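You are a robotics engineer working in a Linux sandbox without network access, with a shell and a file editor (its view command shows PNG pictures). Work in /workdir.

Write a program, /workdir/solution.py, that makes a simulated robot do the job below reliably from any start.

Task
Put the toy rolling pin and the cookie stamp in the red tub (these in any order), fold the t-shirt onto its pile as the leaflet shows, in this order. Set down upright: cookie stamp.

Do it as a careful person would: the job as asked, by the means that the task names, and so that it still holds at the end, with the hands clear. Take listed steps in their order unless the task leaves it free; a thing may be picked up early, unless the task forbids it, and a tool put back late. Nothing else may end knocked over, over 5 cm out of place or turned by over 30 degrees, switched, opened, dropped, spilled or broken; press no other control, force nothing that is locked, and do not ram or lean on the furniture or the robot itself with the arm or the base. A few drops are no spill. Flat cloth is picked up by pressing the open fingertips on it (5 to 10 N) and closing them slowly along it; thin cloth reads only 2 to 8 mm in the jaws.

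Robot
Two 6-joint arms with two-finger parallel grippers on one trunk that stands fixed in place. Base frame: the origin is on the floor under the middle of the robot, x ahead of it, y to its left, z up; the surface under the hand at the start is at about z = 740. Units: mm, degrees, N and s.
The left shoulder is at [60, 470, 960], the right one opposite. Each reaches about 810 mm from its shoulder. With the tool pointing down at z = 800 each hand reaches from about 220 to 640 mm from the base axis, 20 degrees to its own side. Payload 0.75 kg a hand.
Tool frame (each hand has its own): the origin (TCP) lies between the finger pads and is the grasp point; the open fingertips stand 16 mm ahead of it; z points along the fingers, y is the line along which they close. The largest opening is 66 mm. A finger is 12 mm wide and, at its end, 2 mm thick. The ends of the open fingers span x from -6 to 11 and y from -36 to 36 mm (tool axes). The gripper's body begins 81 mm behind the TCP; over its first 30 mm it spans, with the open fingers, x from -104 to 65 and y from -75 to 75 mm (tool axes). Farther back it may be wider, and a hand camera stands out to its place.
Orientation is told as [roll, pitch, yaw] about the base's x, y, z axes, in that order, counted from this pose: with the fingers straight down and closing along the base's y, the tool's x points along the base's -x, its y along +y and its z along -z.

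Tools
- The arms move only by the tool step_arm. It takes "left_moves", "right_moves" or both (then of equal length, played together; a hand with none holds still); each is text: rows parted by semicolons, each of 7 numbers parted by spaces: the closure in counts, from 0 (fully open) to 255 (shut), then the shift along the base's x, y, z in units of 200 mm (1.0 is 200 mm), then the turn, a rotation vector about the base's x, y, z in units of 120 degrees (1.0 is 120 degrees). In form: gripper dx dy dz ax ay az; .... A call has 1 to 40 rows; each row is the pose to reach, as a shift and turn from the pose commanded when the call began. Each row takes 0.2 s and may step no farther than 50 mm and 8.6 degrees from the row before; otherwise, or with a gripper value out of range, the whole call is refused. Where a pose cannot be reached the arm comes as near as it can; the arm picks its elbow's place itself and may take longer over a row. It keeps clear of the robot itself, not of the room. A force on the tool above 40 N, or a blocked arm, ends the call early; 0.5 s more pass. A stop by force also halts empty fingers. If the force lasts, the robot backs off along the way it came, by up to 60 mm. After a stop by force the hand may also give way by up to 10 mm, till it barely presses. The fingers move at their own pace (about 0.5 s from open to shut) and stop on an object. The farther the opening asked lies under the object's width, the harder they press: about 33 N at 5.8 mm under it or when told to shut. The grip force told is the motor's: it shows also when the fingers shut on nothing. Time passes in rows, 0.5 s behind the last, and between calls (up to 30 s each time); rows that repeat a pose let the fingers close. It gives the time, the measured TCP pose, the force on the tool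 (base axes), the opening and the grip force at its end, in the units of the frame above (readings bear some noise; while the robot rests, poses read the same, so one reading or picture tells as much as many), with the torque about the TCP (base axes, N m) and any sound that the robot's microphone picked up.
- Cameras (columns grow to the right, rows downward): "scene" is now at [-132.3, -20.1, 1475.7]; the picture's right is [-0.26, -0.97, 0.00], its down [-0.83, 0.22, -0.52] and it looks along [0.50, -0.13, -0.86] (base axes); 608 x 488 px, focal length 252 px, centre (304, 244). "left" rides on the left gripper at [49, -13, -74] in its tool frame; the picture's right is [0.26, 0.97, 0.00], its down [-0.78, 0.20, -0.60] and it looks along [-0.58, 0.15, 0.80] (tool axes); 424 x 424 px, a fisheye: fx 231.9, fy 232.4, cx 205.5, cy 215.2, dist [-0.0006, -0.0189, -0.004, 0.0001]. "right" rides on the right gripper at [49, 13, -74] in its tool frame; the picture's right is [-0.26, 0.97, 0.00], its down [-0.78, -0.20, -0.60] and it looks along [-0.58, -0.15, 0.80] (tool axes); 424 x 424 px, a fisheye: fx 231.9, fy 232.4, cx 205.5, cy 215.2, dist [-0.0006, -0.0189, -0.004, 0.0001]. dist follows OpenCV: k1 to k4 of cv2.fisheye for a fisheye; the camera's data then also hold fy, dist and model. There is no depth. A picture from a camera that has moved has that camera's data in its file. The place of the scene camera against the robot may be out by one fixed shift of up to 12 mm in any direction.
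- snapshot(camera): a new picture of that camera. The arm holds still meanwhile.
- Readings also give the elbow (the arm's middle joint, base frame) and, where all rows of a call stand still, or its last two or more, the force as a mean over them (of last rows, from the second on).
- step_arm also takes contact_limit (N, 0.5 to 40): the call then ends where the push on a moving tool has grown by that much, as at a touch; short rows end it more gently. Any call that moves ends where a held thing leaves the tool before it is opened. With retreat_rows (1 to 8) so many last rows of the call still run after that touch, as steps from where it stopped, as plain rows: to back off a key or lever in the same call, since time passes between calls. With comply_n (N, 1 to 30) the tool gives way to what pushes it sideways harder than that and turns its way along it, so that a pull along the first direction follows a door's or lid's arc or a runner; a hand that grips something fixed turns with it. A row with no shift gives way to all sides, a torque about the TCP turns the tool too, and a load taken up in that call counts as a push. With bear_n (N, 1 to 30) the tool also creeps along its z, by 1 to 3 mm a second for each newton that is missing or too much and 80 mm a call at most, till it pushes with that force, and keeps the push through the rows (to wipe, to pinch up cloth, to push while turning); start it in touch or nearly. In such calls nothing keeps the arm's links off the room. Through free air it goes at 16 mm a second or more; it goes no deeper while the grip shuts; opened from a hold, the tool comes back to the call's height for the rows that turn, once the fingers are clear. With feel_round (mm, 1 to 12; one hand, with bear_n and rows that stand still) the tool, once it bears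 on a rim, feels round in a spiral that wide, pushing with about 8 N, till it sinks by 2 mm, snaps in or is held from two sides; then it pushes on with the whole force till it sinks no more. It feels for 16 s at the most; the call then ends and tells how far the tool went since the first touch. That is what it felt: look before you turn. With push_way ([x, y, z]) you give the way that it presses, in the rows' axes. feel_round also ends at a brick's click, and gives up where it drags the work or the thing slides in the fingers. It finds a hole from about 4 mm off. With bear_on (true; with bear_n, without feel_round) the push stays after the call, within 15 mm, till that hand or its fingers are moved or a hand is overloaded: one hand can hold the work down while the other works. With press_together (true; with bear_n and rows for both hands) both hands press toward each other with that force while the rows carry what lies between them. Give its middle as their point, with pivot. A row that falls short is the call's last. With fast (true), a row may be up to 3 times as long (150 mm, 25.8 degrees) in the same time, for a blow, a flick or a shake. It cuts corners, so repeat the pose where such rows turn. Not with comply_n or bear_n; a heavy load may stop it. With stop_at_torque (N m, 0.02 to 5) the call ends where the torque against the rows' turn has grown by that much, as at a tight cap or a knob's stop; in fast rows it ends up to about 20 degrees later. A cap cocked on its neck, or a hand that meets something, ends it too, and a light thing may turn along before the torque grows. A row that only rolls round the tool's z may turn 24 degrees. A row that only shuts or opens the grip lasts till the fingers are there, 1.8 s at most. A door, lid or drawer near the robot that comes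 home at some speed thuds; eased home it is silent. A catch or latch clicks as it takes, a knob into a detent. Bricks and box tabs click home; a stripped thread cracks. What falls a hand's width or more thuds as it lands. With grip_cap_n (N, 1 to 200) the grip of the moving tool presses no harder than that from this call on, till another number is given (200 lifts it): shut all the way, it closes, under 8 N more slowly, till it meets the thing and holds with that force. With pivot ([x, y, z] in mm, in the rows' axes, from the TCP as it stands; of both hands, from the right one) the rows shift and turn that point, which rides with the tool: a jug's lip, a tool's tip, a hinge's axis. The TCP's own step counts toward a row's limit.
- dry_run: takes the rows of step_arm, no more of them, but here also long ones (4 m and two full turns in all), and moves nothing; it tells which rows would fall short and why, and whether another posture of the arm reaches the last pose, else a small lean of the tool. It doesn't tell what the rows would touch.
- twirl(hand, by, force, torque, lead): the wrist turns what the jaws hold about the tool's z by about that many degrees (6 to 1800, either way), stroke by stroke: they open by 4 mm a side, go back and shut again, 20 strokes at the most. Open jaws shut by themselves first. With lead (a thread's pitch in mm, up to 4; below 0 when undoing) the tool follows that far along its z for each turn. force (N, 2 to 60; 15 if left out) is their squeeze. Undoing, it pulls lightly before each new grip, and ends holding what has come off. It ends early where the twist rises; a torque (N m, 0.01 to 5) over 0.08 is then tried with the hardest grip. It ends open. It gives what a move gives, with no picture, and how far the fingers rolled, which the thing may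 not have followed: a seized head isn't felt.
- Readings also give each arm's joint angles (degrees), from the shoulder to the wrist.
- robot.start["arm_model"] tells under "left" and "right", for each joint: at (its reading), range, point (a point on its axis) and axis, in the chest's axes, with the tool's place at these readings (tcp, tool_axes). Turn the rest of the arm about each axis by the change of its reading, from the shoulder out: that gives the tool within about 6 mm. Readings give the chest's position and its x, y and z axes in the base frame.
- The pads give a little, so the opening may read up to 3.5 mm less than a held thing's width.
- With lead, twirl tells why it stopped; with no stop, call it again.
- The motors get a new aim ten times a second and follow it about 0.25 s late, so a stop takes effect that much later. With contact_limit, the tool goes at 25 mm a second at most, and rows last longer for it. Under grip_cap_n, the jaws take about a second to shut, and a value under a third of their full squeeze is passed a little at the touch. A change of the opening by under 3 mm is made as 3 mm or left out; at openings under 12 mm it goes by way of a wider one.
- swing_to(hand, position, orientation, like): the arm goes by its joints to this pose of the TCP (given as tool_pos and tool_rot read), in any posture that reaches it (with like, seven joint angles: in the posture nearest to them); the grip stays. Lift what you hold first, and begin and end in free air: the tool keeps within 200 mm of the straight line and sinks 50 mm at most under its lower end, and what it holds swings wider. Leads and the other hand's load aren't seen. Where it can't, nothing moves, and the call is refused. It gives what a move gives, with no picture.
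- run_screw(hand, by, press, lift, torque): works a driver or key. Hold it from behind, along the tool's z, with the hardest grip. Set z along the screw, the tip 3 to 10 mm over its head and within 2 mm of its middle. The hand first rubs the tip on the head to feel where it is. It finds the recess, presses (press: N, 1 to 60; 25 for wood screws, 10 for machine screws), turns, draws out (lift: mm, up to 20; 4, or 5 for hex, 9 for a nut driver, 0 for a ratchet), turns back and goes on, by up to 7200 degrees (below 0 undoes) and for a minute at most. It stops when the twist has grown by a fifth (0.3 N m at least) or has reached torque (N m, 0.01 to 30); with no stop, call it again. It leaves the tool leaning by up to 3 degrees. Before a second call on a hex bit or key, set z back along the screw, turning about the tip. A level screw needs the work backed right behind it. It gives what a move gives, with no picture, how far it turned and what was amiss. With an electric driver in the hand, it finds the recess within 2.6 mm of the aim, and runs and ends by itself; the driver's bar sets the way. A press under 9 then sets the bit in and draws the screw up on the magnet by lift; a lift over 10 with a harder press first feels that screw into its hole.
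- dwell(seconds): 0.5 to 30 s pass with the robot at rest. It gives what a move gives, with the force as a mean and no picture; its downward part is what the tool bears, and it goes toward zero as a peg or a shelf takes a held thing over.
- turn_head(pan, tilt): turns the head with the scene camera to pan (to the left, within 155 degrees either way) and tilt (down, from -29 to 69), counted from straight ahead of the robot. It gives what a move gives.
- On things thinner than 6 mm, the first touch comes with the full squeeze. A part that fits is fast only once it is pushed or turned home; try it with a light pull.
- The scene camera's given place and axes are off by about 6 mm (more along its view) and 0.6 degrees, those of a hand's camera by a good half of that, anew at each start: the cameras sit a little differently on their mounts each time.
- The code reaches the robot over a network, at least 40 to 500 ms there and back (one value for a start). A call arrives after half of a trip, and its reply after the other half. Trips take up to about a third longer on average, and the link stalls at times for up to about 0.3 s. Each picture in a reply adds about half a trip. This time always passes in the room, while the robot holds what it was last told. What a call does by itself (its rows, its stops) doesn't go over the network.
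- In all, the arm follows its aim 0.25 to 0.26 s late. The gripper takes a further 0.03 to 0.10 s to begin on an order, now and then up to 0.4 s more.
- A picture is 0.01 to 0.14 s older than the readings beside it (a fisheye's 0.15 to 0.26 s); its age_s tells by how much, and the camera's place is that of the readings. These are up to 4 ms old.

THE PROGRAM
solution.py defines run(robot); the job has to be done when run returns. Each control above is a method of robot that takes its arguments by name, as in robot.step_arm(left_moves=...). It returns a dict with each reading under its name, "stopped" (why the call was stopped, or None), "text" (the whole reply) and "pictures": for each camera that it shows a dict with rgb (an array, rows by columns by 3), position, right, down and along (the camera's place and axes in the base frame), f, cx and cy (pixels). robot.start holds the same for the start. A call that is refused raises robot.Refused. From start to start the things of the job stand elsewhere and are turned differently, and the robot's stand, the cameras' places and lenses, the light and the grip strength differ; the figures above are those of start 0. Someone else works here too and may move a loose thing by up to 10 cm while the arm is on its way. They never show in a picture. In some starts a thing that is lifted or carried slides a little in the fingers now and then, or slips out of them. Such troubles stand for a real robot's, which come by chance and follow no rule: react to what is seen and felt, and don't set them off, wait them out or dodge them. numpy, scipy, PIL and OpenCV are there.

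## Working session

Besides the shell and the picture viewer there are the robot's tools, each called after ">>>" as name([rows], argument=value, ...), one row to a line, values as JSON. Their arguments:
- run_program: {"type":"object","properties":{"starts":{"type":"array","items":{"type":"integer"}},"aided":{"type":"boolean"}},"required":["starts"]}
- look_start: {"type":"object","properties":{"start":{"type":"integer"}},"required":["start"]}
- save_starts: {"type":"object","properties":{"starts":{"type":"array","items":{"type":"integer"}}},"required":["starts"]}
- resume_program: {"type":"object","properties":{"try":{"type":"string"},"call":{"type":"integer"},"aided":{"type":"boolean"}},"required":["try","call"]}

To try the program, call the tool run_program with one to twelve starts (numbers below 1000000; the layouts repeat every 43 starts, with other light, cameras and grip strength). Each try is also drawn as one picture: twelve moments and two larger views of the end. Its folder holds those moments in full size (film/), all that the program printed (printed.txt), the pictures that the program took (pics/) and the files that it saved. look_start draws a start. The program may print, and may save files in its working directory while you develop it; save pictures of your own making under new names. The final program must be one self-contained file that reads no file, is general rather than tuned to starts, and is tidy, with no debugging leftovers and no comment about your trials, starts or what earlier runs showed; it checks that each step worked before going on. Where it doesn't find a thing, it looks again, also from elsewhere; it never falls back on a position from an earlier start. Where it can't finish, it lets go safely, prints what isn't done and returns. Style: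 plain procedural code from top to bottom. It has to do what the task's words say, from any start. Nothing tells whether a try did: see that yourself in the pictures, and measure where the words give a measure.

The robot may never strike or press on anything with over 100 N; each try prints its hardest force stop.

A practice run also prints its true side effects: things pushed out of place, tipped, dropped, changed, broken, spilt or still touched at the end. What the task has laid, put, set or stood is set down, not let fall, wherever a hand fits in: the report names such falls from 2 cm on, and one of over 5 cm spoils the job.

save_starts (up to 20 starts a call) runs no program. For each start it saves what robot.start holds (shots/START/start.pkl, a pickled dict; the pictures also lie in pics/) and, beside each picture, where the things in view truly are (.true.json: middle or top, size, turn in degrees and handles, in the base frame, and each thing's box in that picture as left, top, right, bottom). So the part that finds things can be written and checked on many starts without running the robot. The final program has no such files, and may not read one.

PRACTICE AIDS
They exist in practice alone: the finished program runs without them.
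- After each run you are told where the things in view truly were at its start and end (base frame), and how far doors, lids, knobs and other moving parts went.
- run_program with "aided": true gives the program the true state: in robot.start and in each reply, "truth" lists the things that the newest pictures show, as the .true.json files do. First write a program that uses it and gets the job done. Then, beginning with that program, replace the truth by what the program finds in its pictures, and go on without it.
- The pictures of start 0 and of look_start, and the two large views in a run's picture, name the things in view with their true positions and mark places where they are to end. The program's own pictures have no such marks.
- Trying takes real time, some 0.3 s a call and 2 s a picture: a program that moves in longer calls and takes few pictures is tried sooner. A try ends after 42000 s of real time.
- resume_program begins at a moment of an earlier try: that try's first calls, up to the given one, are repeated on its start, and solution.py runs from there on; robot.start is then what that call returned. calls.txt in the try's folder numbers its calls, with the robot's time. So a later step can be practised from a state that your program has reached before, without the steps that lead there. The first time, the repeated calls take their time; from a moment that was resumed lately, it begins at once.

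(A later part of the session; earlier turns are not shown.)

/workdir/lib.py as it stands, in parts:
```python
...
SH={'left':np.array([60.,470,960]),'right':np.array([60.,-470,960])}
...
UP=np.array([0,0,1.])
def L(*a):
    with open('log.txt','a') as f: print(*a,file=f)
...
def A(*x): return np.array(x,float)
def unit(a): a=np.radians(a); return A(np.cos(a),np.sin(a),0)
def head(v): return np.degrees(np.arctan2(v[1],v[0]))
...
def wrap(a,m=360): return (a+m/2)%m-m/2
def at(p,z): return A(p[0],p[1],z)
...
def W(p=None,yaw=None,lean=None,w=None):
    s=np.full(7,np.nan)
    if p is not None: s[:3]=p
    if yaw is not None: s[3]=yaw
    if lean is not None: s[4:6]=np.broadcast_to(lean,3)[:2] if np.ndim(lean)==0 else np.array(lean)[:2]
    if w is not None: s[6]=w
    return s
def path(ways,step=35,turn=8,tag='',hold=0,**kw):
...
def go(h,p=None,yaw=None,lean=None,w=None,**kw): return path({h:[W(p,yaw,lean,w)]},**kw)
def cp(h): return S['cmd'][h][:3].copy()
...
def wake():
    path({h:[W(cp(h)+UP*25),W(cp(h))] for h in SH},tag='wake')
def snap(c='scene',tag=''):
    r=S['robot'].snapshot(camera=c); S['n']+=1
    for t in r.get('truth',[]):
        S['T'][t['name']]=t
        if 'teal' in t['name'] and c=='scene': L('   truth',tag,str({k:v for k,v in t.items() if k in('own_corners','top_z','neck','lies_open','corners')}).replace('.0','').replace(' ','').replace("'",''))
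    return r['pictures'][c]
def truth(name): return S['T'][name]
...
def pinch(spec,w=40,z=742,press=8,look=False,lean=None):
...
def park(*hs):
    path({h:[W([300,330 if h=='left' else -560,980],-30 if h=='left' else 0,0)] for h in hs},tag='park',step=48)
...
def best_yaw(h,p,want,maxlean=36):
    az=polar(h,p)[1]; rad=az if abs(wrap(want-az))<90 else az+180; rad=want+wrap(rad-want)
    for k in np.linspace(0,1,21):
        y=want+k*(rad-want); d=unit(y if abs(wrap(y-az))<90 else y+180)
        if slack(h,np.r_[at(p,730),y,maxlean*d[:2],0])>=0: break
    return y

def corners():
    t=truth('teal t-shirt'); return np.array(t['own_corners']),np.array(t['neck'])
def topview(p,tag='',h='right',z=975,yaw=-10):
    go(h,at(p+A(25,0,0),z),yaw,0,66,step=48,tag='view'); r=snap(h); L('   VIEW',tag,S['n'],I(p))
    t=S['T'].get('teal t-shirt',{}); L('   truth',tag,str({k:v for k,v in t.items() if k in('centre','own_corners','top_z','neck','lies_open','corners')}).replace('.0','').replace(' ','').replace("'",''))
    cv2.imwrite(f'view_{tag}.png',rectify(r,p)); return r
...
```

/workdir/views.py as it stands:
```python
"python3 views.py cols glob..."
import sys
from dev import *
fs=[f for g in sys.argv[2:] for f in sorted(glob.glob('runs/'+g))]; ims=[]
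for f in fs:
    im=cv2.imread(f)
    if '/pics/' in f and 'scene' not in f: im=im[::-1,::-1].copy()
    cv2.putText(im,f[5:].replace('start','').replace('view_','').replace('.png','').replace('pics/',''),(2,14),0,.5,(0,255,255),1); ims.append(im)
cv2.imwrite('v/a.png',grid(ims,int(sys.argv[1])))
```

View /workdir/v/a.png

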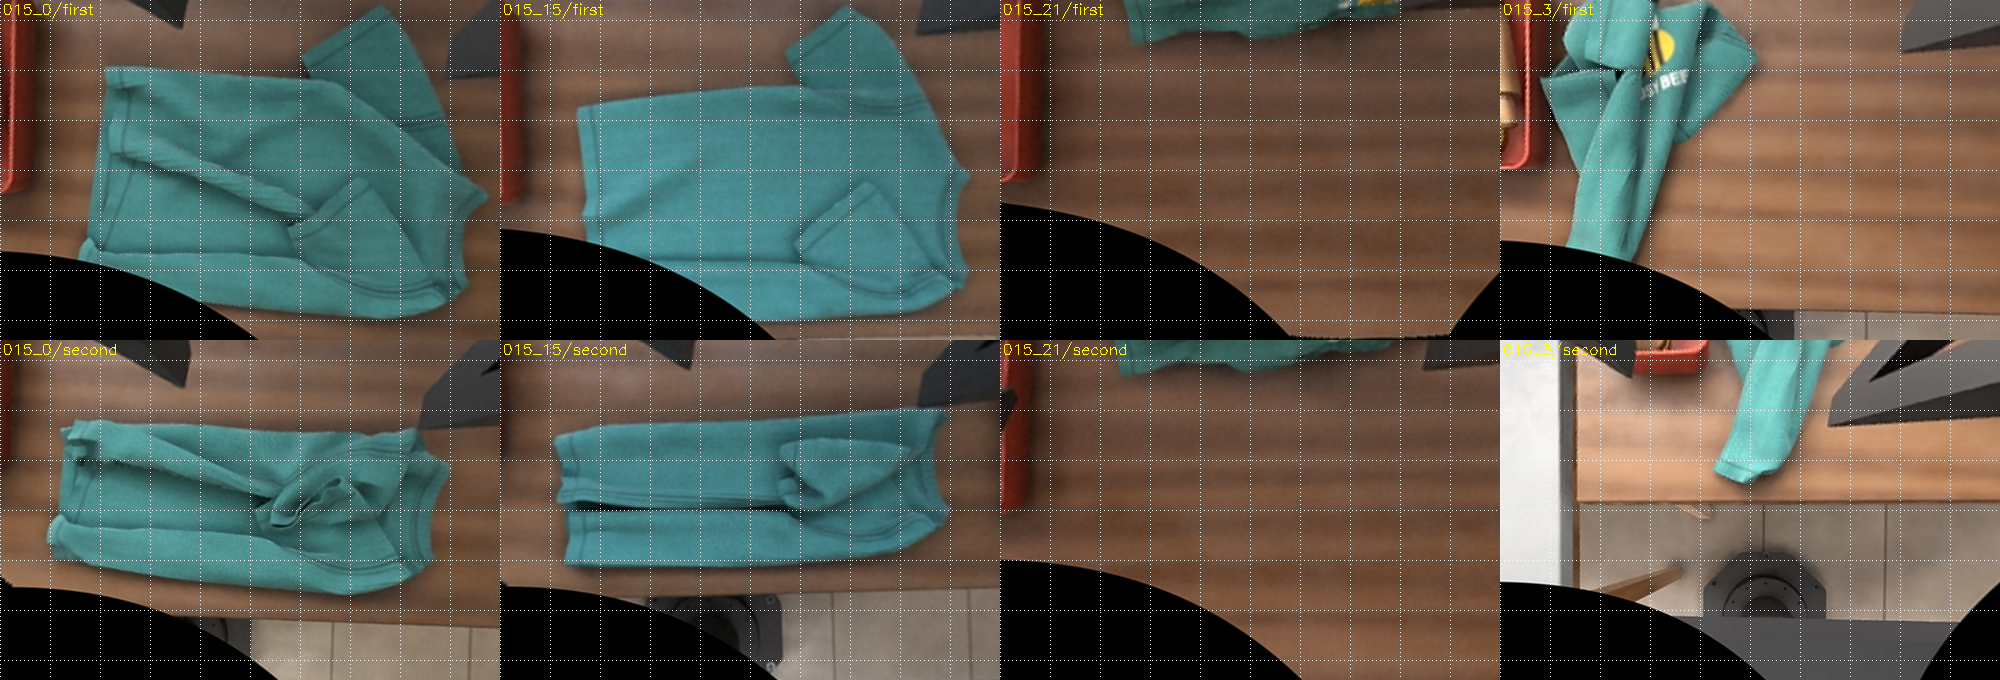

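```bash
cd /workdir && grep -n "^#[3-9] \|^#1[0-4] " runs/015_start21/log.txt | cut -c1-170; grep -n "^#2[6-9]" runs/015_start15/log.txt | cut -c1-100; sed -n 26,30p runs/015_start15/calls.txt
cat >> st.py <<'P'
def hem(mode='P',gap=60,zend=30,rl=35,ins=12,w=44,ui=24):
    T=at(truth('red tub')['centre'],742)
    c,nk=corners(); k=np.array(truth('teal t-shirt')['corners']); kk=k[np.argsort(-k[:,1])[:2]]; kk=kk[np.argsort(kk[:,0])]
    hm=kk.mean(0); ang=head(nk-hm); U=unit(ang); Wd=unit(ang+90); L('axis',ang,kk)
    a={'left':at(kk[0]+U*ui+Wd*ins,742),'right':at(kk[1]+U*ui-Wd*ins,742)}
    if mode=='P':
        pinch({'left':(a['left'],ang)},w=w,lean={'left':30*U})
        go('left',at(a['left'],748),lean=25*U+22*Wd,touch=True)
        yr=best_yaw('right',a['right'],ang+180,30)
    else:
        pinch({'left':(a['left'],ang+90)},w=w,lean={'left':20*Wd})
        go('left',at(a['left'],748),lean=10*U+33*Wd,touch=True)
        yr=best_yaw('right',a['right'],ang+90,10)
    pinch({'right':(a['right'],yr)},w=w); snap('right')
    m=(a['left']+a['right'])/2; half=(a['right']-a['left'])@Wd/2
    yc=(nk+15*U)[1]; fold=min(T[1]-150,30); drag=max(0,fold-203-yc); L('drag',drag)
    def pose(du,z,ll=None,lr=None):
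        p=at(m+U*du,742+z); return {'left':W(p-Wd*half,lean=ll),'right':W(p+Wd*half,lean=lr)}
    def run_(Ls,tag,step=22):
        Wp=[pose(*l) for l in Ls]; path({h:[w[h] for w in Wp] for h in SH},step=step,tag=tag)
    run_([(2,30,None,None),(15,80,None,0),(50-drag,125,25*Wd,0),(150-drag,170,25*Wd,0)],'drag'); snap(tag='apex')
    c,nk=corners(); e=(nk-m)@U+15-gap; f=(e-drag)/2; r=e-f
    run_([(f+r*.45,r*.85,25*Wd,-U*rl*.4),(f+r*.8,r*.5+10,25*Wd,-U*rl*.8),(e,zend,25*Wd,-U*rl)],'hem'); snap('right'); snap()
    path({h:[W(w=30),W(cp(h)+UP*.5),W(cp(h)+U*12+UP*10),W(cp(h)+U*16+UP*45),W(cp(h)+UP*110+(-U*40 if h=='left' else 0))] for h in SH},tag='let go',step=25)
    park('left'); topview(nk-U*90,'hem')
P
echo "wake(); snap(); second(fr=116,fl=96); hem('P')" > q/a1
```

```text
6:#3   5.6 [5]  l cmd [438,4,772,-51,8,-9] err [-1,1,-2] F [2,-3,2] w 55.9 g 0 q [51,54,0,58,0,57,0] 
7:#4   6.8 [7] grip l cmd [438,4,772,-51,8,-9] err [-3,0,-4] F [-9,9,3] w 27.3 g 33 q [51,54,0,58,0,58,0] 
8:#5   9.5 [10]  l cmd [488,125,786,-39,9,-8] err [1,2,-2] F [2,-2,2] w 27.3 g 33 q [39,42,0,77,0,50,0] 
9:#6  10.9 [12]  l cmd [488,125,774,-39,9,-8] err [-1,0,-1] F [0,0,2] w 27.3 g 33 q [39,43,0,77,0,48,1] 
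10:#7  13.1 [14]  l cmd [488,125,864,-39,9,-8] err [1,-2,1] F [-2,1,-3] w 42.2 g 0 q [39,35,0,73,-1,60,1] 
11:#8  15.6 [15]  l cmd [382,135,765,-76,4,-15] err [-3,-1,0] F [2,-2,1] w 56.3 g 0 q [43,31,0,104,14,34,-44] 
12:#9  16.6 [16]  l cmd [382,135,745,-76,4,-15] err [-4,0,-1] F [-1,0,2] w 56.3 g 0 q [43,34,0,104,15,31,-46] 
13:#10  18.2 [18] grip l cmd [382,135,745,-76,4,-15] err [-2,1,-3] F [-3,2,4] w 30.2 g 33 q [42,34,0,104,15,31,-46] 
14:#11  20.5 [21]  l cmd [569,100,795,9,15,2] err [-159,30,41] F [0,-1,0] w 0.0 g 24 q [42,26,0,95,8,47,-29] stopped in row 6 (left hand): the held thing left the tool; t
15:#12  25.0 [25]  l cmd [569,100,748,-66,5,-12] err [-1,0,0] F [-14,9,2] w 0.0 g 23 q [34,64,0,41,8,64,-35] 
16:#13  27.4 [28]  l cmd [569,100,868,-66,7,-13] err [1,0,2] F [10,-7,0] w 38.0 g 0 q [34,54,0,38,7,74,-33] 
32:#26  61.3 [807] park l cmd [300,330,980,-30,0,0] err [0,1,0] F [0,-1,-4] w 26.1 g 0 q [31,-14,0,1
33:#27  63.8 [809] view r cmd [459,-85,1010,-10,5,5] err [0,-1,0] F [-10,-9,-4] w 65.5 g 0 q [44,40,
37:#29  67.8 [813] over r cmd [531,-143,764,92,0,0] err [-1,-2,1] F [3,2,2] w 32.2 g 0 q [35,58,0,50
38:#29  67.8 [813] over l cmd [471,73,764,-88,0,0] err [-2,1,0] F [2,-2,2] w 32.0 g 0 q [44,58,0,50,
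26 61.3 s step_arm
27 63.8 s step_arm
28 64.0 s snapshot
29 67.8 s step_arm
30 69.2 s step_arm
```

>>> resume_program(try="015_start15", call=28, aided=true)

```text
start 15: the program ran to its end; ended at 120 s after 29 calls; force stops 0; side effects: none; picture: runs/016_start15/film.png
truly, at the start (base frame, mm): toy rolling pin middle [323.0, 146.0, 756.0], turned -106.0 degrees; kid tub top [505.0, 210.0, 744.0], turned -90.0 degrees; cookie stamp middle [461.0, 61.0, 771.0], turned -70.0 degrees; teal t-shirt middle [505.0, -140.0, 742.0], its own corners (two of the hem, then the upper outer ends) [[287.0, -7.0, 742.0], [314.0, -307.0, 743.0], [626.0, -360.0, 743.0], [586.0, 99.0, 743.0]], the middle of its top edge [684.0, -124.0, 742.0], 100% lying open; red tub middle [505.0, 210.0, 762.0], turned -90.0 degrees; folded yellow t-shirt middle [399.0, -442.0, 770.0], turned -89.0 degrees; folded pink t-shirt middle [405.0, -437.0, 750.0], turned -91.0 degrees
truly, at the end (base frame, mm): toy rolling pin middle [524.0, 205.0, 760.0], turned 11.0 degrees; kid tub top [505.0, 208.0, 744.0], turned -90.0 degrees; cookie stamp middle [441.0, 222.0, 775.0], turned -58.0 degrees; teal t-shirt middle [376.0, -71.0, 754.0], its own corners (two of the hem, then the upper outer ends) [[353.0, -123.0, 786.0], [393.0, -130.0, 794.0], [446.0, -41.0, 753.0], [420.0, -81.0, 745.0]], the middle of its top edge [389.0, -165.0, 742.0], 25% lying open; red tub middle [505.0, 208.0, 762.0], turned -90.0 degrees; hexagon cake middle [345.0, 610.0, 758.0], turned -90.0 degrees; folded yellow t-shirt middle [399.0, -442.0, 770.0], turned -89.0 degrees; folded pink t-shirt middle [405.0, -437.0, 750.0], turned -91.0 degrees; birthday candle middle [474.0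, 670.0, 775.0], turned -90.0 degrees; hexagon cake middle [345.0, 700.0, 758.0], turned -90.0 degrees
truly, parts that move: white pastry box inner wall turns from 90 (shut) to 0 (open) degrees: 0 at the start, 0 to 0 on the way, 0 at the end
```

```bash
cd /workdir; cut -c1-230 runs/016*/log.txt; python3 views.py 3 '016*/view_second.png' '016*/view_hem.png' '016*/pics/*right.png'
```

```text
/workdir/runs/016_start15
JOB wake(); snap(); second(fr=116,fl=96); hem('P')

#1  65.2 [1] wake l cmd [300,332,981,-30,1,0] err [0,0,7] F [1,0,4] w 26.1 g 0 q [30,-15,0,117,0,77,0] 
#1  65.2 [1] wake r cmd [460,-86,1010,-10,5,4] err [1,1,-8] F [-10,-9,-5] w 65.5 g 0 q [44,41,0,36,0,97,54] 
   truth  {corners:[[294,87,752],[323,-295,742],[560,-218,744],[500,97,742]],top_z:769,own_corners:[[347,79,751],[489,96,742],[572,-187,741],[410,-201,746]],lies_open:0.75,neck:[374,-283,742]}
axis -88.25431406192719
#3  69.4 [5] over r cmd [531,-143,764,92,0,0] err [-1,-3,-3] F [2,2,1] w 31.9 g 0 q [35,58,0,50,-1,73,-57] 
#3  69.4 [5] over l cmd [471,73,764,-88,0,0] err [0,0,-1] F [2,-1,2] w 32.0 g 0 q [44,58,0,50,1,72,-45] 
#4  70.7 [14] down r cmd [531,-143,737,92,0,0] err [1,-2,5] F [-10,-7,7] w 32.0 g 0 q [35,61,0,48,-1,71,-57] 
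#4  70.7 [14] down l cmd [471,73,737,-88,0,0] err [2,-2,7] F [-1,0,8] w 32.0 g 0 q [44,59,0,50,1,69,-45] 
#5  73.1 [55] pinch r cmd [531,-143,739,92,0,0] err [3,0,3] F [-4,-4,6] w 3.1 g 33 q [35,61,0,48,-1,71,-57] 
#5  73.1 [55] pinch l cmd [471,73,741,-88,0,0] err [1,-2,3] F [-5,6,8] w 3.2 g 10 q [44,59,0,50,1,70,-45] 
#6  76.8 [119] fold2 r cmd [391,-148,756,92,42,1] err [1,2,0] F [2,1,2] w 3.1 g 33 q [60,34,0,115,-82,35,40] 
#6  76.8 [119] fold2 l cmd [409,72,756,-88,42,1] err [0,-2,-1] F [1,-1,1] w 2.9 g 9 q [63,43,0,94,-64,41,24] 
#9  80.6 [156] let go r cmd [379,-148,866,92,0,0] err [3,-1,3] F [-6,-7,1] w 25.9 g 0 q [45,25,0,90,-1,65,-46] 
#9  80.6 [156] let go l cmd [397,71,866,-88,0,0] err [3,3,0] F [-7,10,-2] w 25.7 g 0 q [49,38,0,67,0,75,-39] 
#10  82.9 [158] park l cmd [300,330,980,-30,0,0] err [0,-5,2] F [4,-3,1] w 25.7 g 0 q [31,-14,0,117,0,76,1] 
#11  86.5 [161] view r cmd [370,-103,975,-10,0,0] err [-2,1,-2] F [-3,-4,0] w 66.1 g 0 q [50,25,0,68,0,88,60] 
   VIEW second 12 [345, -103, 742]
   truth second {centre:[372,-108,748],corners:[[284,84,751],[339,-299,742],[453,-280,744],[438,95,749]],top_z:775,own_corners:[[339,81,754],[392,91,757],[442,-151,756],[420,-200,745]],lies_open:0.51,neck:[389,-284,742]}
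axis -85.7127534796039 [[284.  84. 751.]
 [438.  95. 749.]]
#13  89.6 [166] over l cmd [298,61,768,-86,2,-30] err [-3,5,-2] F [0,1,2] w 43.7 g 0 q [52,29,0,115,58,20,-86] 
#14  90.9 [179] down l cmd [298,61,741,-86,2,-30] err [2,-5,9] F [-4,7,14] w 43.6 g 0 q [52,32,0,113,66,18,-94] 
#15  93.2 [210] pinch l cmd [298,61,748,-86,2,-30] err [5,-6,3] F [0,-2,7] w 5.0 g 7 q [52,32,0,113,64,18,-92] 
     ! wrist  left [-57, 31, -56, 9, 83, 370] [298, 61, 748, -86, 9, -28, 0]
#16  94.7 [231]  l cmd [298,61,748,-86,24,-23] err [2,-4,5] F [3,-4,0] w 4.7 g 6 q [59,30,0,117,33,2,-59] 
     > left hand out of reach, approached as far as the arm can: row 3 (row 3: the arm can't take that pose from this posture; short by 16.0 mm and 9.0 degrees)
#17  98.6 [292] over r cmd [428,70,767,94,-2,25] err [-3,-5,-4] F [-6,-6,1] w 43.9 g 0 q [50,63,0,42,19,58,-52] 
#18  99.9 [305] down r cmd [428,70,740,94,-2,25] err [1,4,7] F [-8,-11,7] w 44.1 g 0 q [51,67,0,38,19,58,-52] 
#19 102.3 [338] pinch r cmd [428,70,743,94,-2,25] err [0,7,4] F [0,1,5] w 4.1 g 7 q [51,67,0,38,20,58,-52] 
drag 125.95802697528109
     ! wrist drag left [-59, 29, -23, 3, 49, 365] [299, 58, 762, -86, 15, -27, 0]
#21 106.4 [387] drag l cmd [300,37,912,-86,25,2] err [1,1,5] F [-2,8,-1] w 4.7 g 5 q [71,24,0,84,-27,66,-5] 
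#21 106.4 [387] drag r cmd [430,46,912,94,10,15] err [2,4,2] F [5,8,-2] w 3.8 g 5 q [55,52,0,33,-1,76,-40] 
   truth apex {corners:[[298,60,916],[339,-181,743],[453,-161,744],[436,73,905]],top_z:935,own_corners:[[321,59,925],[402,72,922],[444,-32,756],[420,-80,745]],lies_open:0.32,neck:[389,-165,742]}
#23 109.8 [425] hem l cmd [312,-126,772,-86,28,-6] err [0,1,0] F [-2,10,3] w 4.7 g 6 q [76,66,0,36,-29,66,-1] 
#23 109.8 [425] hem r cmd [442,-116,772,94,-3,35] err [0,0,2] F [1,2,2] w 3.8 g 5 q [31,39,0,94,49,41,-100] 
   truth  {corners:[[292,3,759],[338,-180,743],[453,-161,745],[454,6,760]],top_z:799,own_corners:[[332,-101,776],[410,-111,795],[447,-42,752],[419,-81,745]],lies_open:0.24,neck:[389,-165,742]}
#26 113.0 [461] let go l cmd [309,-86,882,-86,28,-6] err [0,-3,0] F [4,-15,1] w 29.5 g 0 q [75,46,0,54,-28,67,-3] 
#26 113.0 [461] let go r cmd [442,-116,882,94,-3,35] err [2,0,0] F [0,-1,-4] w 29.7 g 0 q [31,27,0,91,40,52,-86] 
#27 115.9 [464] park l cmd [300,330,980,-30,0,0] err [1,-1,3] F [4,-3,0] w 29.5 g 0 q [31,-14,0,117,-1,76,1] 
#28 119.6 [467] view r cmd [407,-75,975,-10,0,0] err [-2,1,0] F [-8,-9,-4] w 66.1 g 0 q [49,37,0,48,0,95,58] 
   VIEW hem 29 [382, -75, 742]
   truth hem {centre:[376,-71,754],corners:[[291,4,753],[315,-161,754],[452,-162,745],[453,8,760]],top_z:803,own_corners:[[353,-123,786],[393,-130,794],[446,-41,753],[420,-81,745]],lies_open:0.25,neck:[389,-165,742]}
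```

View /workdir/v/a.png

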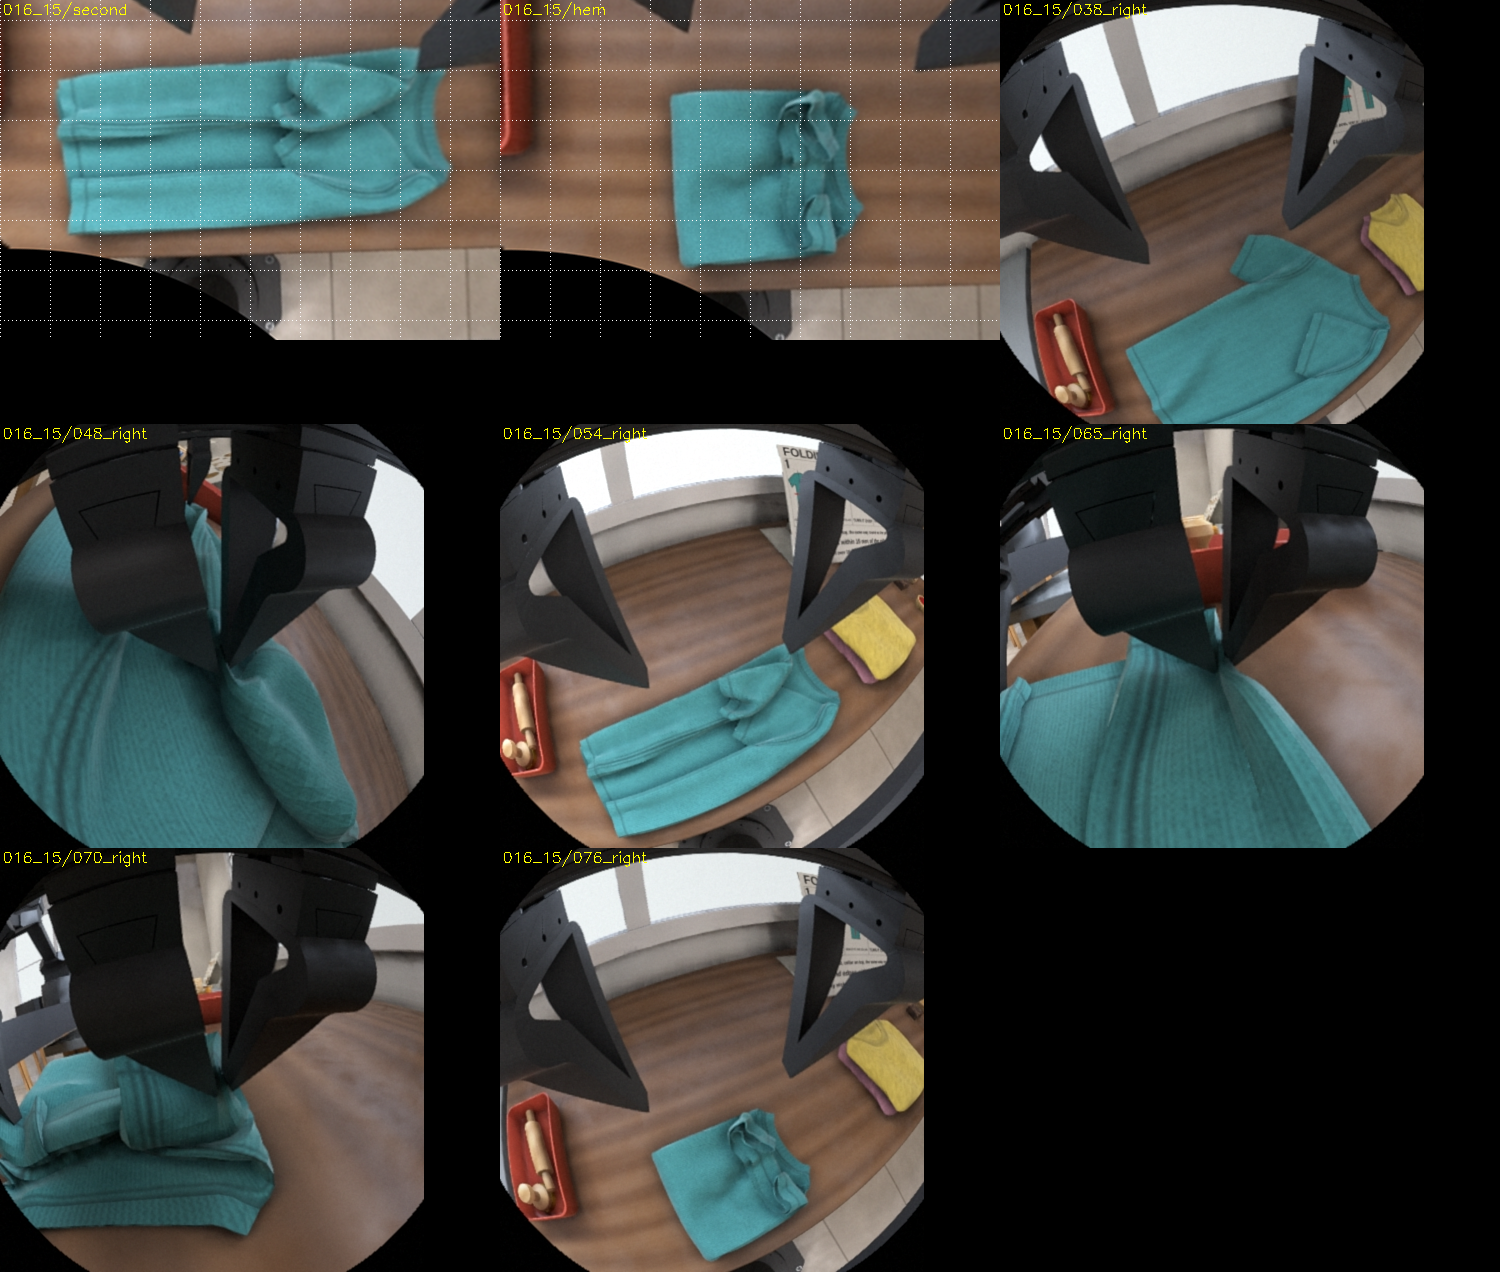

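```bash
cd /workdir && tail -3 runs/016*/calls.txt; cat >> st.py <<'P'
def pile():
    t=truth('folded yellow t-shirt'); return at(t['centre'],781),t['yaw']+90
def inspect(tag):
    h='right'; P,pa=pile(); topview(P+A(-10,0,12),tag,z=1030,yaw=pa-10); L('   pile',P,pa)
    go(h,at(P+A(0,210,0),920),-90,(0,-25),66,step=48,tag='side'); go(h,at(P+A(0,200,0),800)); cv2.imwrite(f'side_{tag}.png',snap(h)['rgb'][::-1,::-1,::-1]); go(h,cp(h)+UP*130,step=48)
def onto_pile(w=56,ins=14,Ln=175,back=76,zend=14,lean=12,z=746,wo=30):
    h='right'; c,nk=corners(); k=np.array(truth('teal t-shirt')['corners']); kk=k[np.argsort(-k[:,1])[:2]]; kk=kk[np.argsort(kk[:,0])]
    ang=head(kk[1]-kk[0])-90; U=unit(ang); L('ext',((kk-nk)@U).mean(),ang)
    a=at(kk.mean(0)+U*ins,742); y=best_yaw(h,a,ang+90)
    P,pa=pile(); V=unit(pa); y2=y+wrap(pa-ang-180)
    pinch({h:(a,y)},w=w,z=z); snap(h)
    path({h:[W(at(a+U*5,790)),W(at(a+U*50,880)),W(at(a+U*120,960)),W(at(a+U*160,990),lean=0)]},step=25,tag='up')
    e=P-V*back
    path({h:[W(at(e+V*(Ln+5),781+Ln+40),y2,0)]},step=30,tag='carry'); cv2.imwrite('hang.png',cv2.resize(snap(tag='hang')['rgb'][90:230,360:540,::-1],None,fx=3,fy=3,interpolation=cv2.INTER_CUBIC))
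    path({h:[W(at(e+V*(Ln-5),781+Ln)),W(at(e+V*Ln*.6,781+Ln*.72)),W(at(e+V*Ln*.25,781+Ln*.4),lean=lean*.6*V),W(at(e,781+zend),lean=lean*V)]},step=20,tag='lay'); snap(h)
    path({h:[W(w=wo),W(cp(h)+UP*.5),W(cp(h)-V*8+UP*14),W(cp(h)-V*12+UP*50),W(cp(h)+UP*130,lean=0)]},tag='let go',step=25)
    inspect('end')
P
echo "wake(); snap(); onto_pile()" > q/a1
```

```text
55 115.9 s step_arm
56 119.6 s step_arm
57 119.8 s snapshot
```

>>> resume_program(try="016_start15", call=57, aided=true)

```text
start 15: the program ran to its end; ended at 152 s after 18 calls; force stops 0; side effects: none; picture: runs/017_start15/film.png
truly, at the start (base frame, mm): toy rolling pin middle [323.0, 146.0, 756.0], turned -106.0 degrees; kid tub top [505.0, 210.0, 744.0], turned -90.0 degrees; cookie stamp middle [461.0, 61.0, 771.0], turned -70.0 degrees; teal t-shirt middle [505.0, -140.0, 742.0], its own corners (two of the hem, then the upper outer ends) [[287.0, -7.0, 742.0], [314.0, -307.0, 743.0], [626.0, -360.0, 743.0], [586.0, 99.0, 743.0]], the middle of its top edge [684.0, -124.0, 742.0], 100% lying open; red tub middle [505.0, 210.0, 762.0], turned -90.0 degrees; folded yellow t-shirt middle [399.0, -442.0, 770.0], turned -89.0 degrees; folded pink t-shirt middle [405.0, -437.0, 750.0], turned -91.0 degrees
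truly, at the end (base frame, mm): toy rolling pin middle [524.0, 205.0, 760.0], turned 11.0 degrees; kid tub top [505.0, 208.0, 744.0], turned -90.0 degrees; cookie stamp middle [441.0, 222.0, 775.0], turned -58.0 degrees; teal t-shirt middle [357.0, -450.0, 798.0], its own corners (two of the hem, then the upper outer ends) [[438.0, -415.0, 787.0], [424.0, -492.0, 794.0], [343.0, -522.0, 800.0], [375.0, -478.0, 814.0]], the middle of its top edge [460.0, -452.0, 793.0], 24% lying open; folded yellow t-shirt middle [399.0, -442.0, 770.0], turned -89.0 degrees; folded pink t-shirt middle [405.0, -437.0, 750.0], turned -91.0 degrees; red tub middle [505.0, 208.0, 762.0], turned -90.0 degrees; hexagon cake middle [345.0, 610.0, 758.0], turned -90.0 degrees; hexagon cake middle [345.0, 700.0, 758.0], turned -90.0 degrees; birthday candle middle [474.0, 670.0, 775.0], turned -90.0 degrees
```

```bash
cd /workdir; cut -c1-250 runs/017*/log.txt; python3 views.py 3 '017*/view_end.png' '017*/side_end.png' '017*/hang.png' '017*/pics/*right.png'
```

```text
/workdir/runs/017_start15
JOB wake(); snap(); onto_pile()

#1 121.1 [1] wake l cmd [300,329,983,-30,1,1] err [-3,2,1] F [0,-1,4] w 29.5 g 0 q [31,-15,0,118,-1,77,1] 
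#1 121.1 [1] wake r cmd [405,-74,975,-10,0,0] err [1,0,-8] F [10,11,3] w 66.1 g 0 q [49,38,0,47,0,96,58] 
   truth  {corners:[[291,4,753],[315,-161,754],[452,-162,745],[453,8,760]],top_z:803,own_corners:[[353,-123,786],[393,-130,794],[446,-41,753],[420,-81,745]],lies_open:0.25,neck:[389,-165,742]}
ext -171.36752281309083 -88.58557678859785
#3 124.0 [12] over r cmd [372,-8,768,1,0,0] err [-2,0,-1] F [-3,-5,1] w 55.3 g 0 q [56,55,0,55,0,72,55] 
#4 125.4 [27] down r cmd [372,-8,741,1,0,0] err [-2,0,4] F [-6,-9,10] w 55.6 g 1 q [56,57,0,54,0,70,55] 
#5 127.7 [65] pinch r cmd [372,-8,747,1,0,0] err [1,1,-1] F [-4,-7,5] w 6.8 g 29 q [56,58,0,54,0,70,55] 
#7 131.6 [143] up r cmd [376,-168,990,1,0,0] err [2,3,1] F [6,6,0] w 6.8 g 28 q [44,17,0,77,0,87,43] 
#8 134.9 [201] carry r cmd [503,-440,996,-89,0,0] err [1,-1,0] F [-8,0,-4] w 6.7 g 27 q [4,18,0,75,0,88,92] 
   truth hang {corners:[[473,-376,867],[449,-505,854],[545,-505,999],[537,-372,1000]],top_z:1022,own_corners:[[485,-419,841],[475,-478,839],[519,-506,961],[513,-471,929]],lies_open:0.11,neck:[488,-452,850]}
#10 139.4 [274] lay r cmd [323,-443,795,-89,12,0] err [-1,0,2] F [2,-1,4] w 6.5 g 27 q [6,0,0,147,-1,23,95] 
#12 142.2 [331] let go r cmd [323,-443,925,-89,0,0] err [0,0,-2] F [-5,0,-1] w 29.5 g 0 q [5,-12,0,127,1,66,94] 
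#13 144.9 [339] view r cmd [414,-442,1030,-9,0,0] err [-1,0,0] F [-5,0,-3] w 66.1 g 0 q [5,0,0,93,-1,88,14] 
   VIEW end 14 [389, -442, 793]
   truth end {centre:[357,-450,798],corners:[[282,-520,817],[469,-499,782],[463,-400,794],[291,-367,811]],top_z:827,own_corners:[[438,-415,787],[424,-492,794],[343,-522,800],[375,-478,814]],lies_open:0.24,neck:[460,-452,793]}
   pile [ 399. -442.  781.] 1.0
#15 148.2 [342] side r cmd [399,-232,920,-90,0,-25] err [-1,1,0] F [-6,-5,0] w 66.1 g 0 q [44,26,0,81,-16,91,136] 
#16 149.7 [343]  r cmd [399,-242,800,-90,0,-25] err [0,-1,1] F [1,1,2] w 66.1 g 0 q [43,35,0,90,-17,74,140] 
#18 151.6 [348]  r cmd [399,-242,930,-90,0,-25] err [2,0,0] F [0,0,-3] w 66.1 g 0 q [43,24,0,81,-17,92,135] 
```

View /workdir/v/a.png

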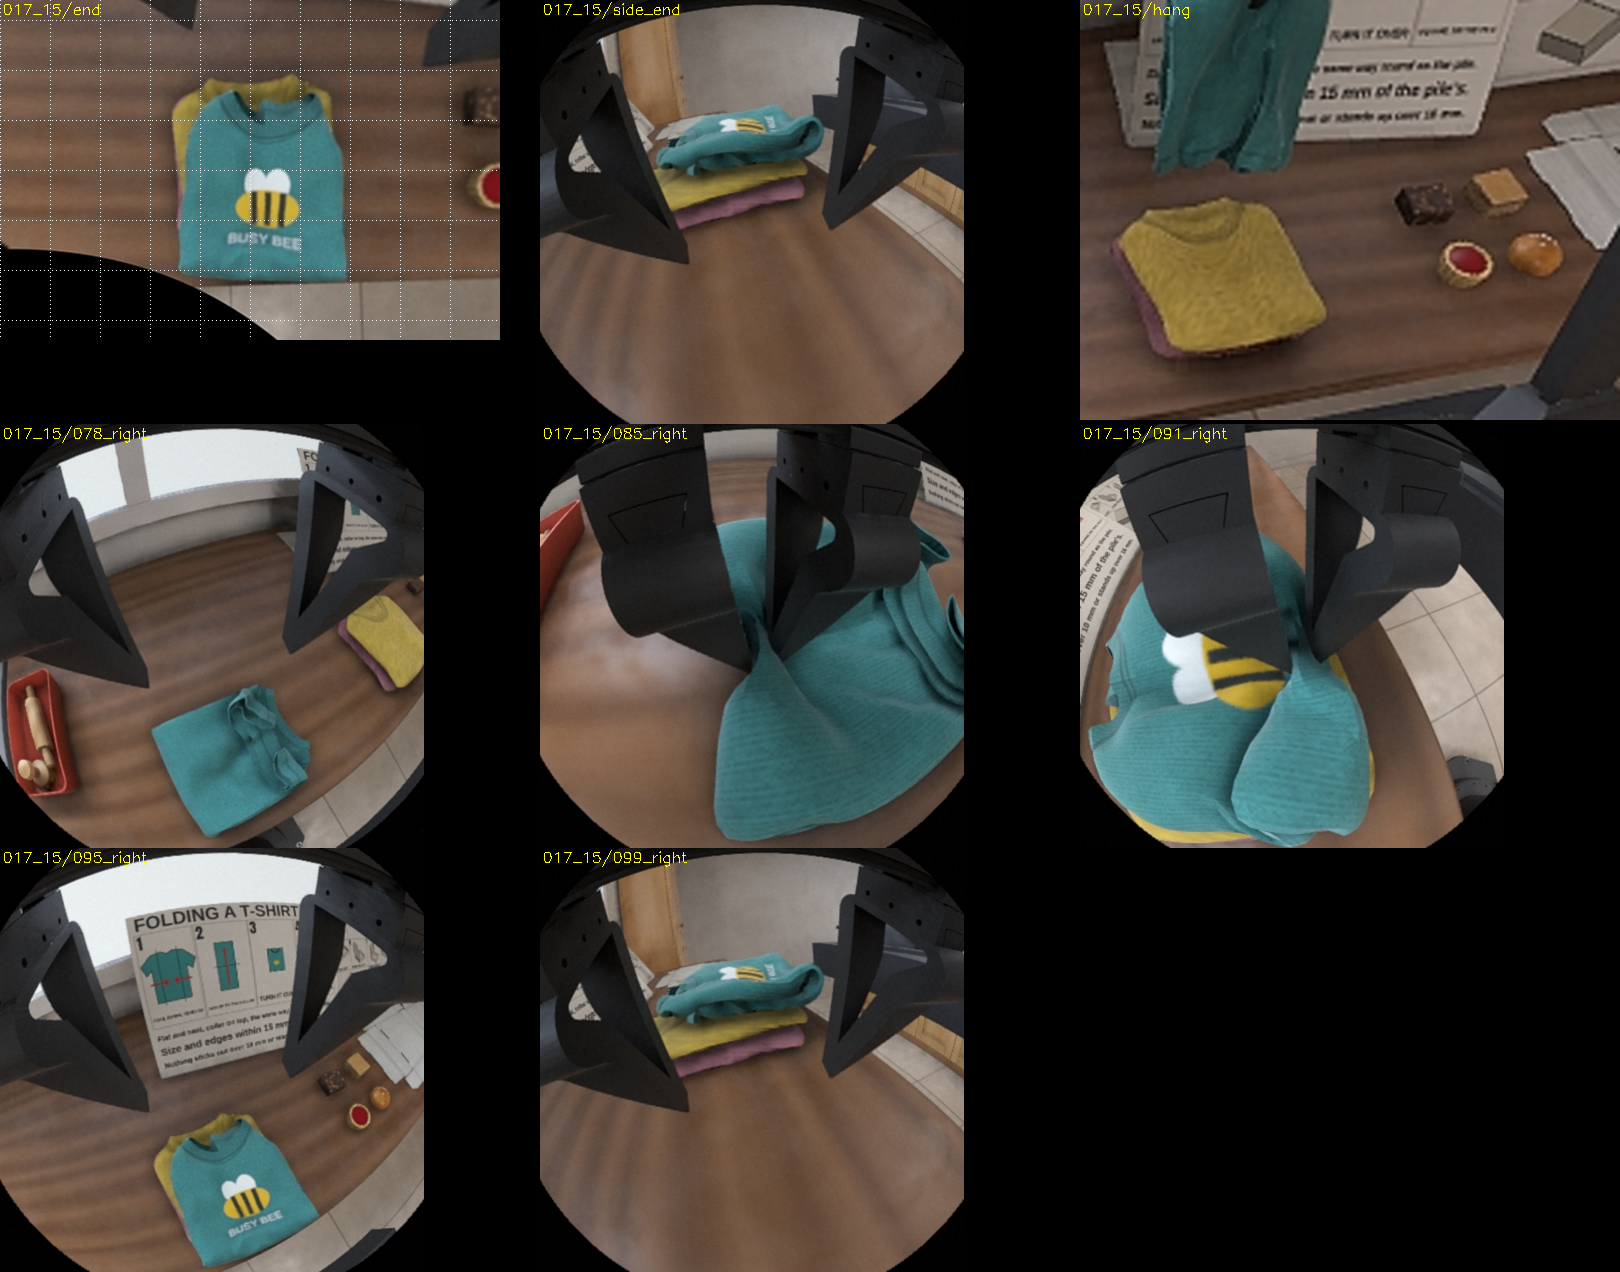

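```bash
cd /workdir && tail -2 runs/017*/calls.txt; cat > q/a1 <<'P'
wake(); h='right'; P,pa=pile(); V=unit(pa); Wd=unit(pa+90)
for s in(-52,0,52):
    q=P-V*96+Wd*(s-3)
    path({h:[W(at(q,870),pa,0,34),W(at(q,835))]},step=48); go(h,at(q,776),step=12,touch=True,hold=4,tag='press'); path({h:[W(at(q,830)),W(at(q,870))]},step=20,tag='pat'); snap(tag='pat')
inspect('pat')
P
```

```text
74 149.9 s snapshot
75 151.6 s step_arm
```

>>> resume_program(try="017_start15", call=75, aided=true)

```text
start 15: the program ran to its end; ended at 181 s after 19 calls; force stops 0; side effects: none; picture: runs/018_start15/film.png
truly, at the start (base frame, mm): toy rolling pin middle [323.0, 146.0, 756.0], turned -106.0 degrees; kid tub top [505.0, 210.0, 744.0], turned -90.0 degrees; cookie stamp middle [461.0, 61.0, 771.0], turned -70.0 degrees; teal t-shirt middle [505.0, -140.0, 742.0], its own corners (two of the hem, then the upper outer ends) [[287.0, -7.0, 742.0], [314.0, -307.0, 743.0], [626.0, -360.0, 743.0], [586.0, 99.0, 743.0]], the middle of its top edge [684.0, -124.0, 742.0], 100% lying open; red tub middle [505.0, 210.0, 762.0], turned -90.0 degrees; folded yellow t-shirt middle [399.0, -442.0, 770.0], turned -89.0 degrees; folded pink t-shirt middle [405.0, -437.0, 750.0], turned -91.0 degrees
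truly, at the end (base frame, mm): toy rolling pin middle [524.0, 205.0, 760.0], turned 11.0 degrees; kid tub top [505.0, 208.0, 744.0], turned -90.0 degrees; cookie stamp middle [441.0, 222.0, 775.0], turned -58.0 degrees; teal t-shirt middle [353.0, -451.0, 790.0], its own corners (two of the hem, then the upper outer ends) [[442.0, -409.0, 794.0], [419.0, -501.0, 801.0], [345.0, -525.0, 798.0], [367.0, -483.0, 808.0]], the middle of its top edge [444.0, -458.0, 786.0], 23% lying open; folded yellow t-shirt middle [412.0, -438.0, 770.0], turned -86.0 degrees; folded pink t-shirt middle [417.0, -432.0, 750.0], turned -89.0 degrees; red tub middle [505.0, 208.0, 762.0], turned -90.0 degrees; hexagon cake middle [345.0, 610.0, 758.0], turned -90.0 degrees; hexagon cake middle [345.0, 700.0, 758.0], turned -90.0 degrees; birthday candle middle [474.0, 670.0, 775.0], turned -90.0 degrees
truly, parts that move: white pastry box inner wall turns from 90 (shut) to 0 (open) degrees: 0 at the start, 0 to 0 on the way, 0 at the end
```

```bash
cd /workdir; cut -c1-250 runs/018*/log.txt; python3 views.py 2 '01[78]*/view_*.png' '01[78]*/side_*.png'
```

```text
/workdir/runs/018_start15
JOB wake(); h='right'; P,pa=pile(); V=unit(pa); Wd=unit(pa+90)
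for s in(-52,0,52):
    q=P-V*96+Wd*(s-3)
    path({h:[W(at(q,870),pa,0,34),W(at(q,835))]},step=48); go(h,at(q,776),step=12,touch=True,hold=4,tag='press'); path({h:[W(at(q,830)),W(at(q,870))]},step=20,tag='pat'); snap(tag='pat')
inspect('pat')

#1 152.7 [1] wake l cmd [296,332,980,-30,1,1] err [0,0,-3] F [1,0,3] w 29.5 g 0 q [31,-14,0,118,-1,77,1] 
#1 152.7 [1] wake r cmd [401,-242,930,-91,-1,-24] err [0,1,9] F [1,2,2] w 66.1 g 0 q [43,24,0,81,-17,92,135] 
#2 156.1 [3]  r cmd [304,-499,835,1,0,0] err [0,0,1] F [1,1,2] w 34.0 g 0 q [-7,-4,0,139,1,46,-9] 
#3 158.6 [25] press r cmd [304,-499,776,1,0,0] err [0,-1,-2] F [0,-1,4] w 34.0 g 0 q [-7,8,0,142,1,31,-9] 
#4 160.3 [42] pat r cmd [304,-499,870,1,0,0] err [3,-1,-1] F [0,-1,-4] w 34.0 g 0 q [-7,-10,0,137,1,53,-8] 
   truth pat {corners:[[287,-365,792],[287,-524,772],[450,-521,790],[433,-370,787]],top_z:824,own_corners:[[440,-412,786],[420,-503,799],[344,-526,797],[369,-484,809]],lies_open:0.23,neck:[451,-469,788]}
#6 162.0 [45]  r cmd [303,-447,835,1,0,0] err [-1,0,1] F [1,0,3] w 34.0 g 0 q [5,-5,0,140,1,46,4] 
#7 164.5 [65] press r cmd [303,-447,776,1,0,0] err [-1,1,-2] F [2,1,3] w 34.0 g 0 q [5,7,0,143,1,31,4] 
#8 166.3 [78] pat r cmd [303,-447,870,1,0,0] err [2,2,-1] F [0,0,-5] w 34.0 g 0 q [5,-10,0,137,1,53,4] 
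   truth pat {corners:[[286,-365,788],[287,-524,771],[450,-521,792],[433,-370,787]],top_z:823,own_corners:[[441,-412,786],[419,-503,799],[345,-526,797],[368,-485,809]],lies_open:0.23,neck:[451,-469,788]}
#10 167.9 [80]  r cmd [302,-395,835,1,0,0] err [-1,-1,1] F [2,0,3] w 34.0 g 0 q [16,-4,0,138,1,46,15] 
#11 170.5 [98] press r cmd [302,-395,776,1,0,0] err [-2,-1,-2] F [1,1,4] w 34.0 g 0 q [17,8,0,141,1,31,15] 
#12 172.2 [115] pat r cmd [302,-395,870,1,0,0] err [1,1,-1] F [0,0,-5] w 34.0 g 0 q [17,-8,0,135,1,53,15] 
   truth pat {corners:[[285,-363,768],[289,-525,767],[448,-513,793],[431,-367,784]],top_z:824,own_corners:[[442,-409,794],[418,-501,801],[345,-525,798],[367,-483,808]],lies_open:0.23,neck:[444,-458,786]}
#14 174.2 [120] view r cmd [427,-438,1030,-6,0,0] err [-2,-1,-1] F [-7,0,-2] w 66.1 g 0 q [4,2,0,91,1,88,11] 
   VIEW pat 15 [402, -438, 793]
   truth pat {centre:[353,-451,790],corners:[[285,-363,768],[289,-525,767],[448,-513,793],[431,-367,784]],top_z:824,own_corners:[[442,-409,794],[419,-501,801],[345,-525,798],[367,-483,808]],lies_open:0.23,neck:[444,-458,786]}
   pile [ 412. -438.  781.] 4.0
#16 177.5 [123] side r cmd [412,-228,920,-90,0,-25] err [1,0,0] F [-6,-6,-2] w 66.1 g 0 q [43,28,0,78,-18,91,135] 
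#17 179.0 [123]  r cmd [412,-238,800,-90,0,-25] err [-1,-1,1] F [1,2,2] w 66.1 g 0 q [42,36,0,88,-19,73,141] 
#19 180.9 [125]  r cmd [412,-238,930,-90,0,-25] err [2,0,1] F [0,-1,-3] w 66.1 g 0 q [42,26,0,79,-18,91,135] 
```

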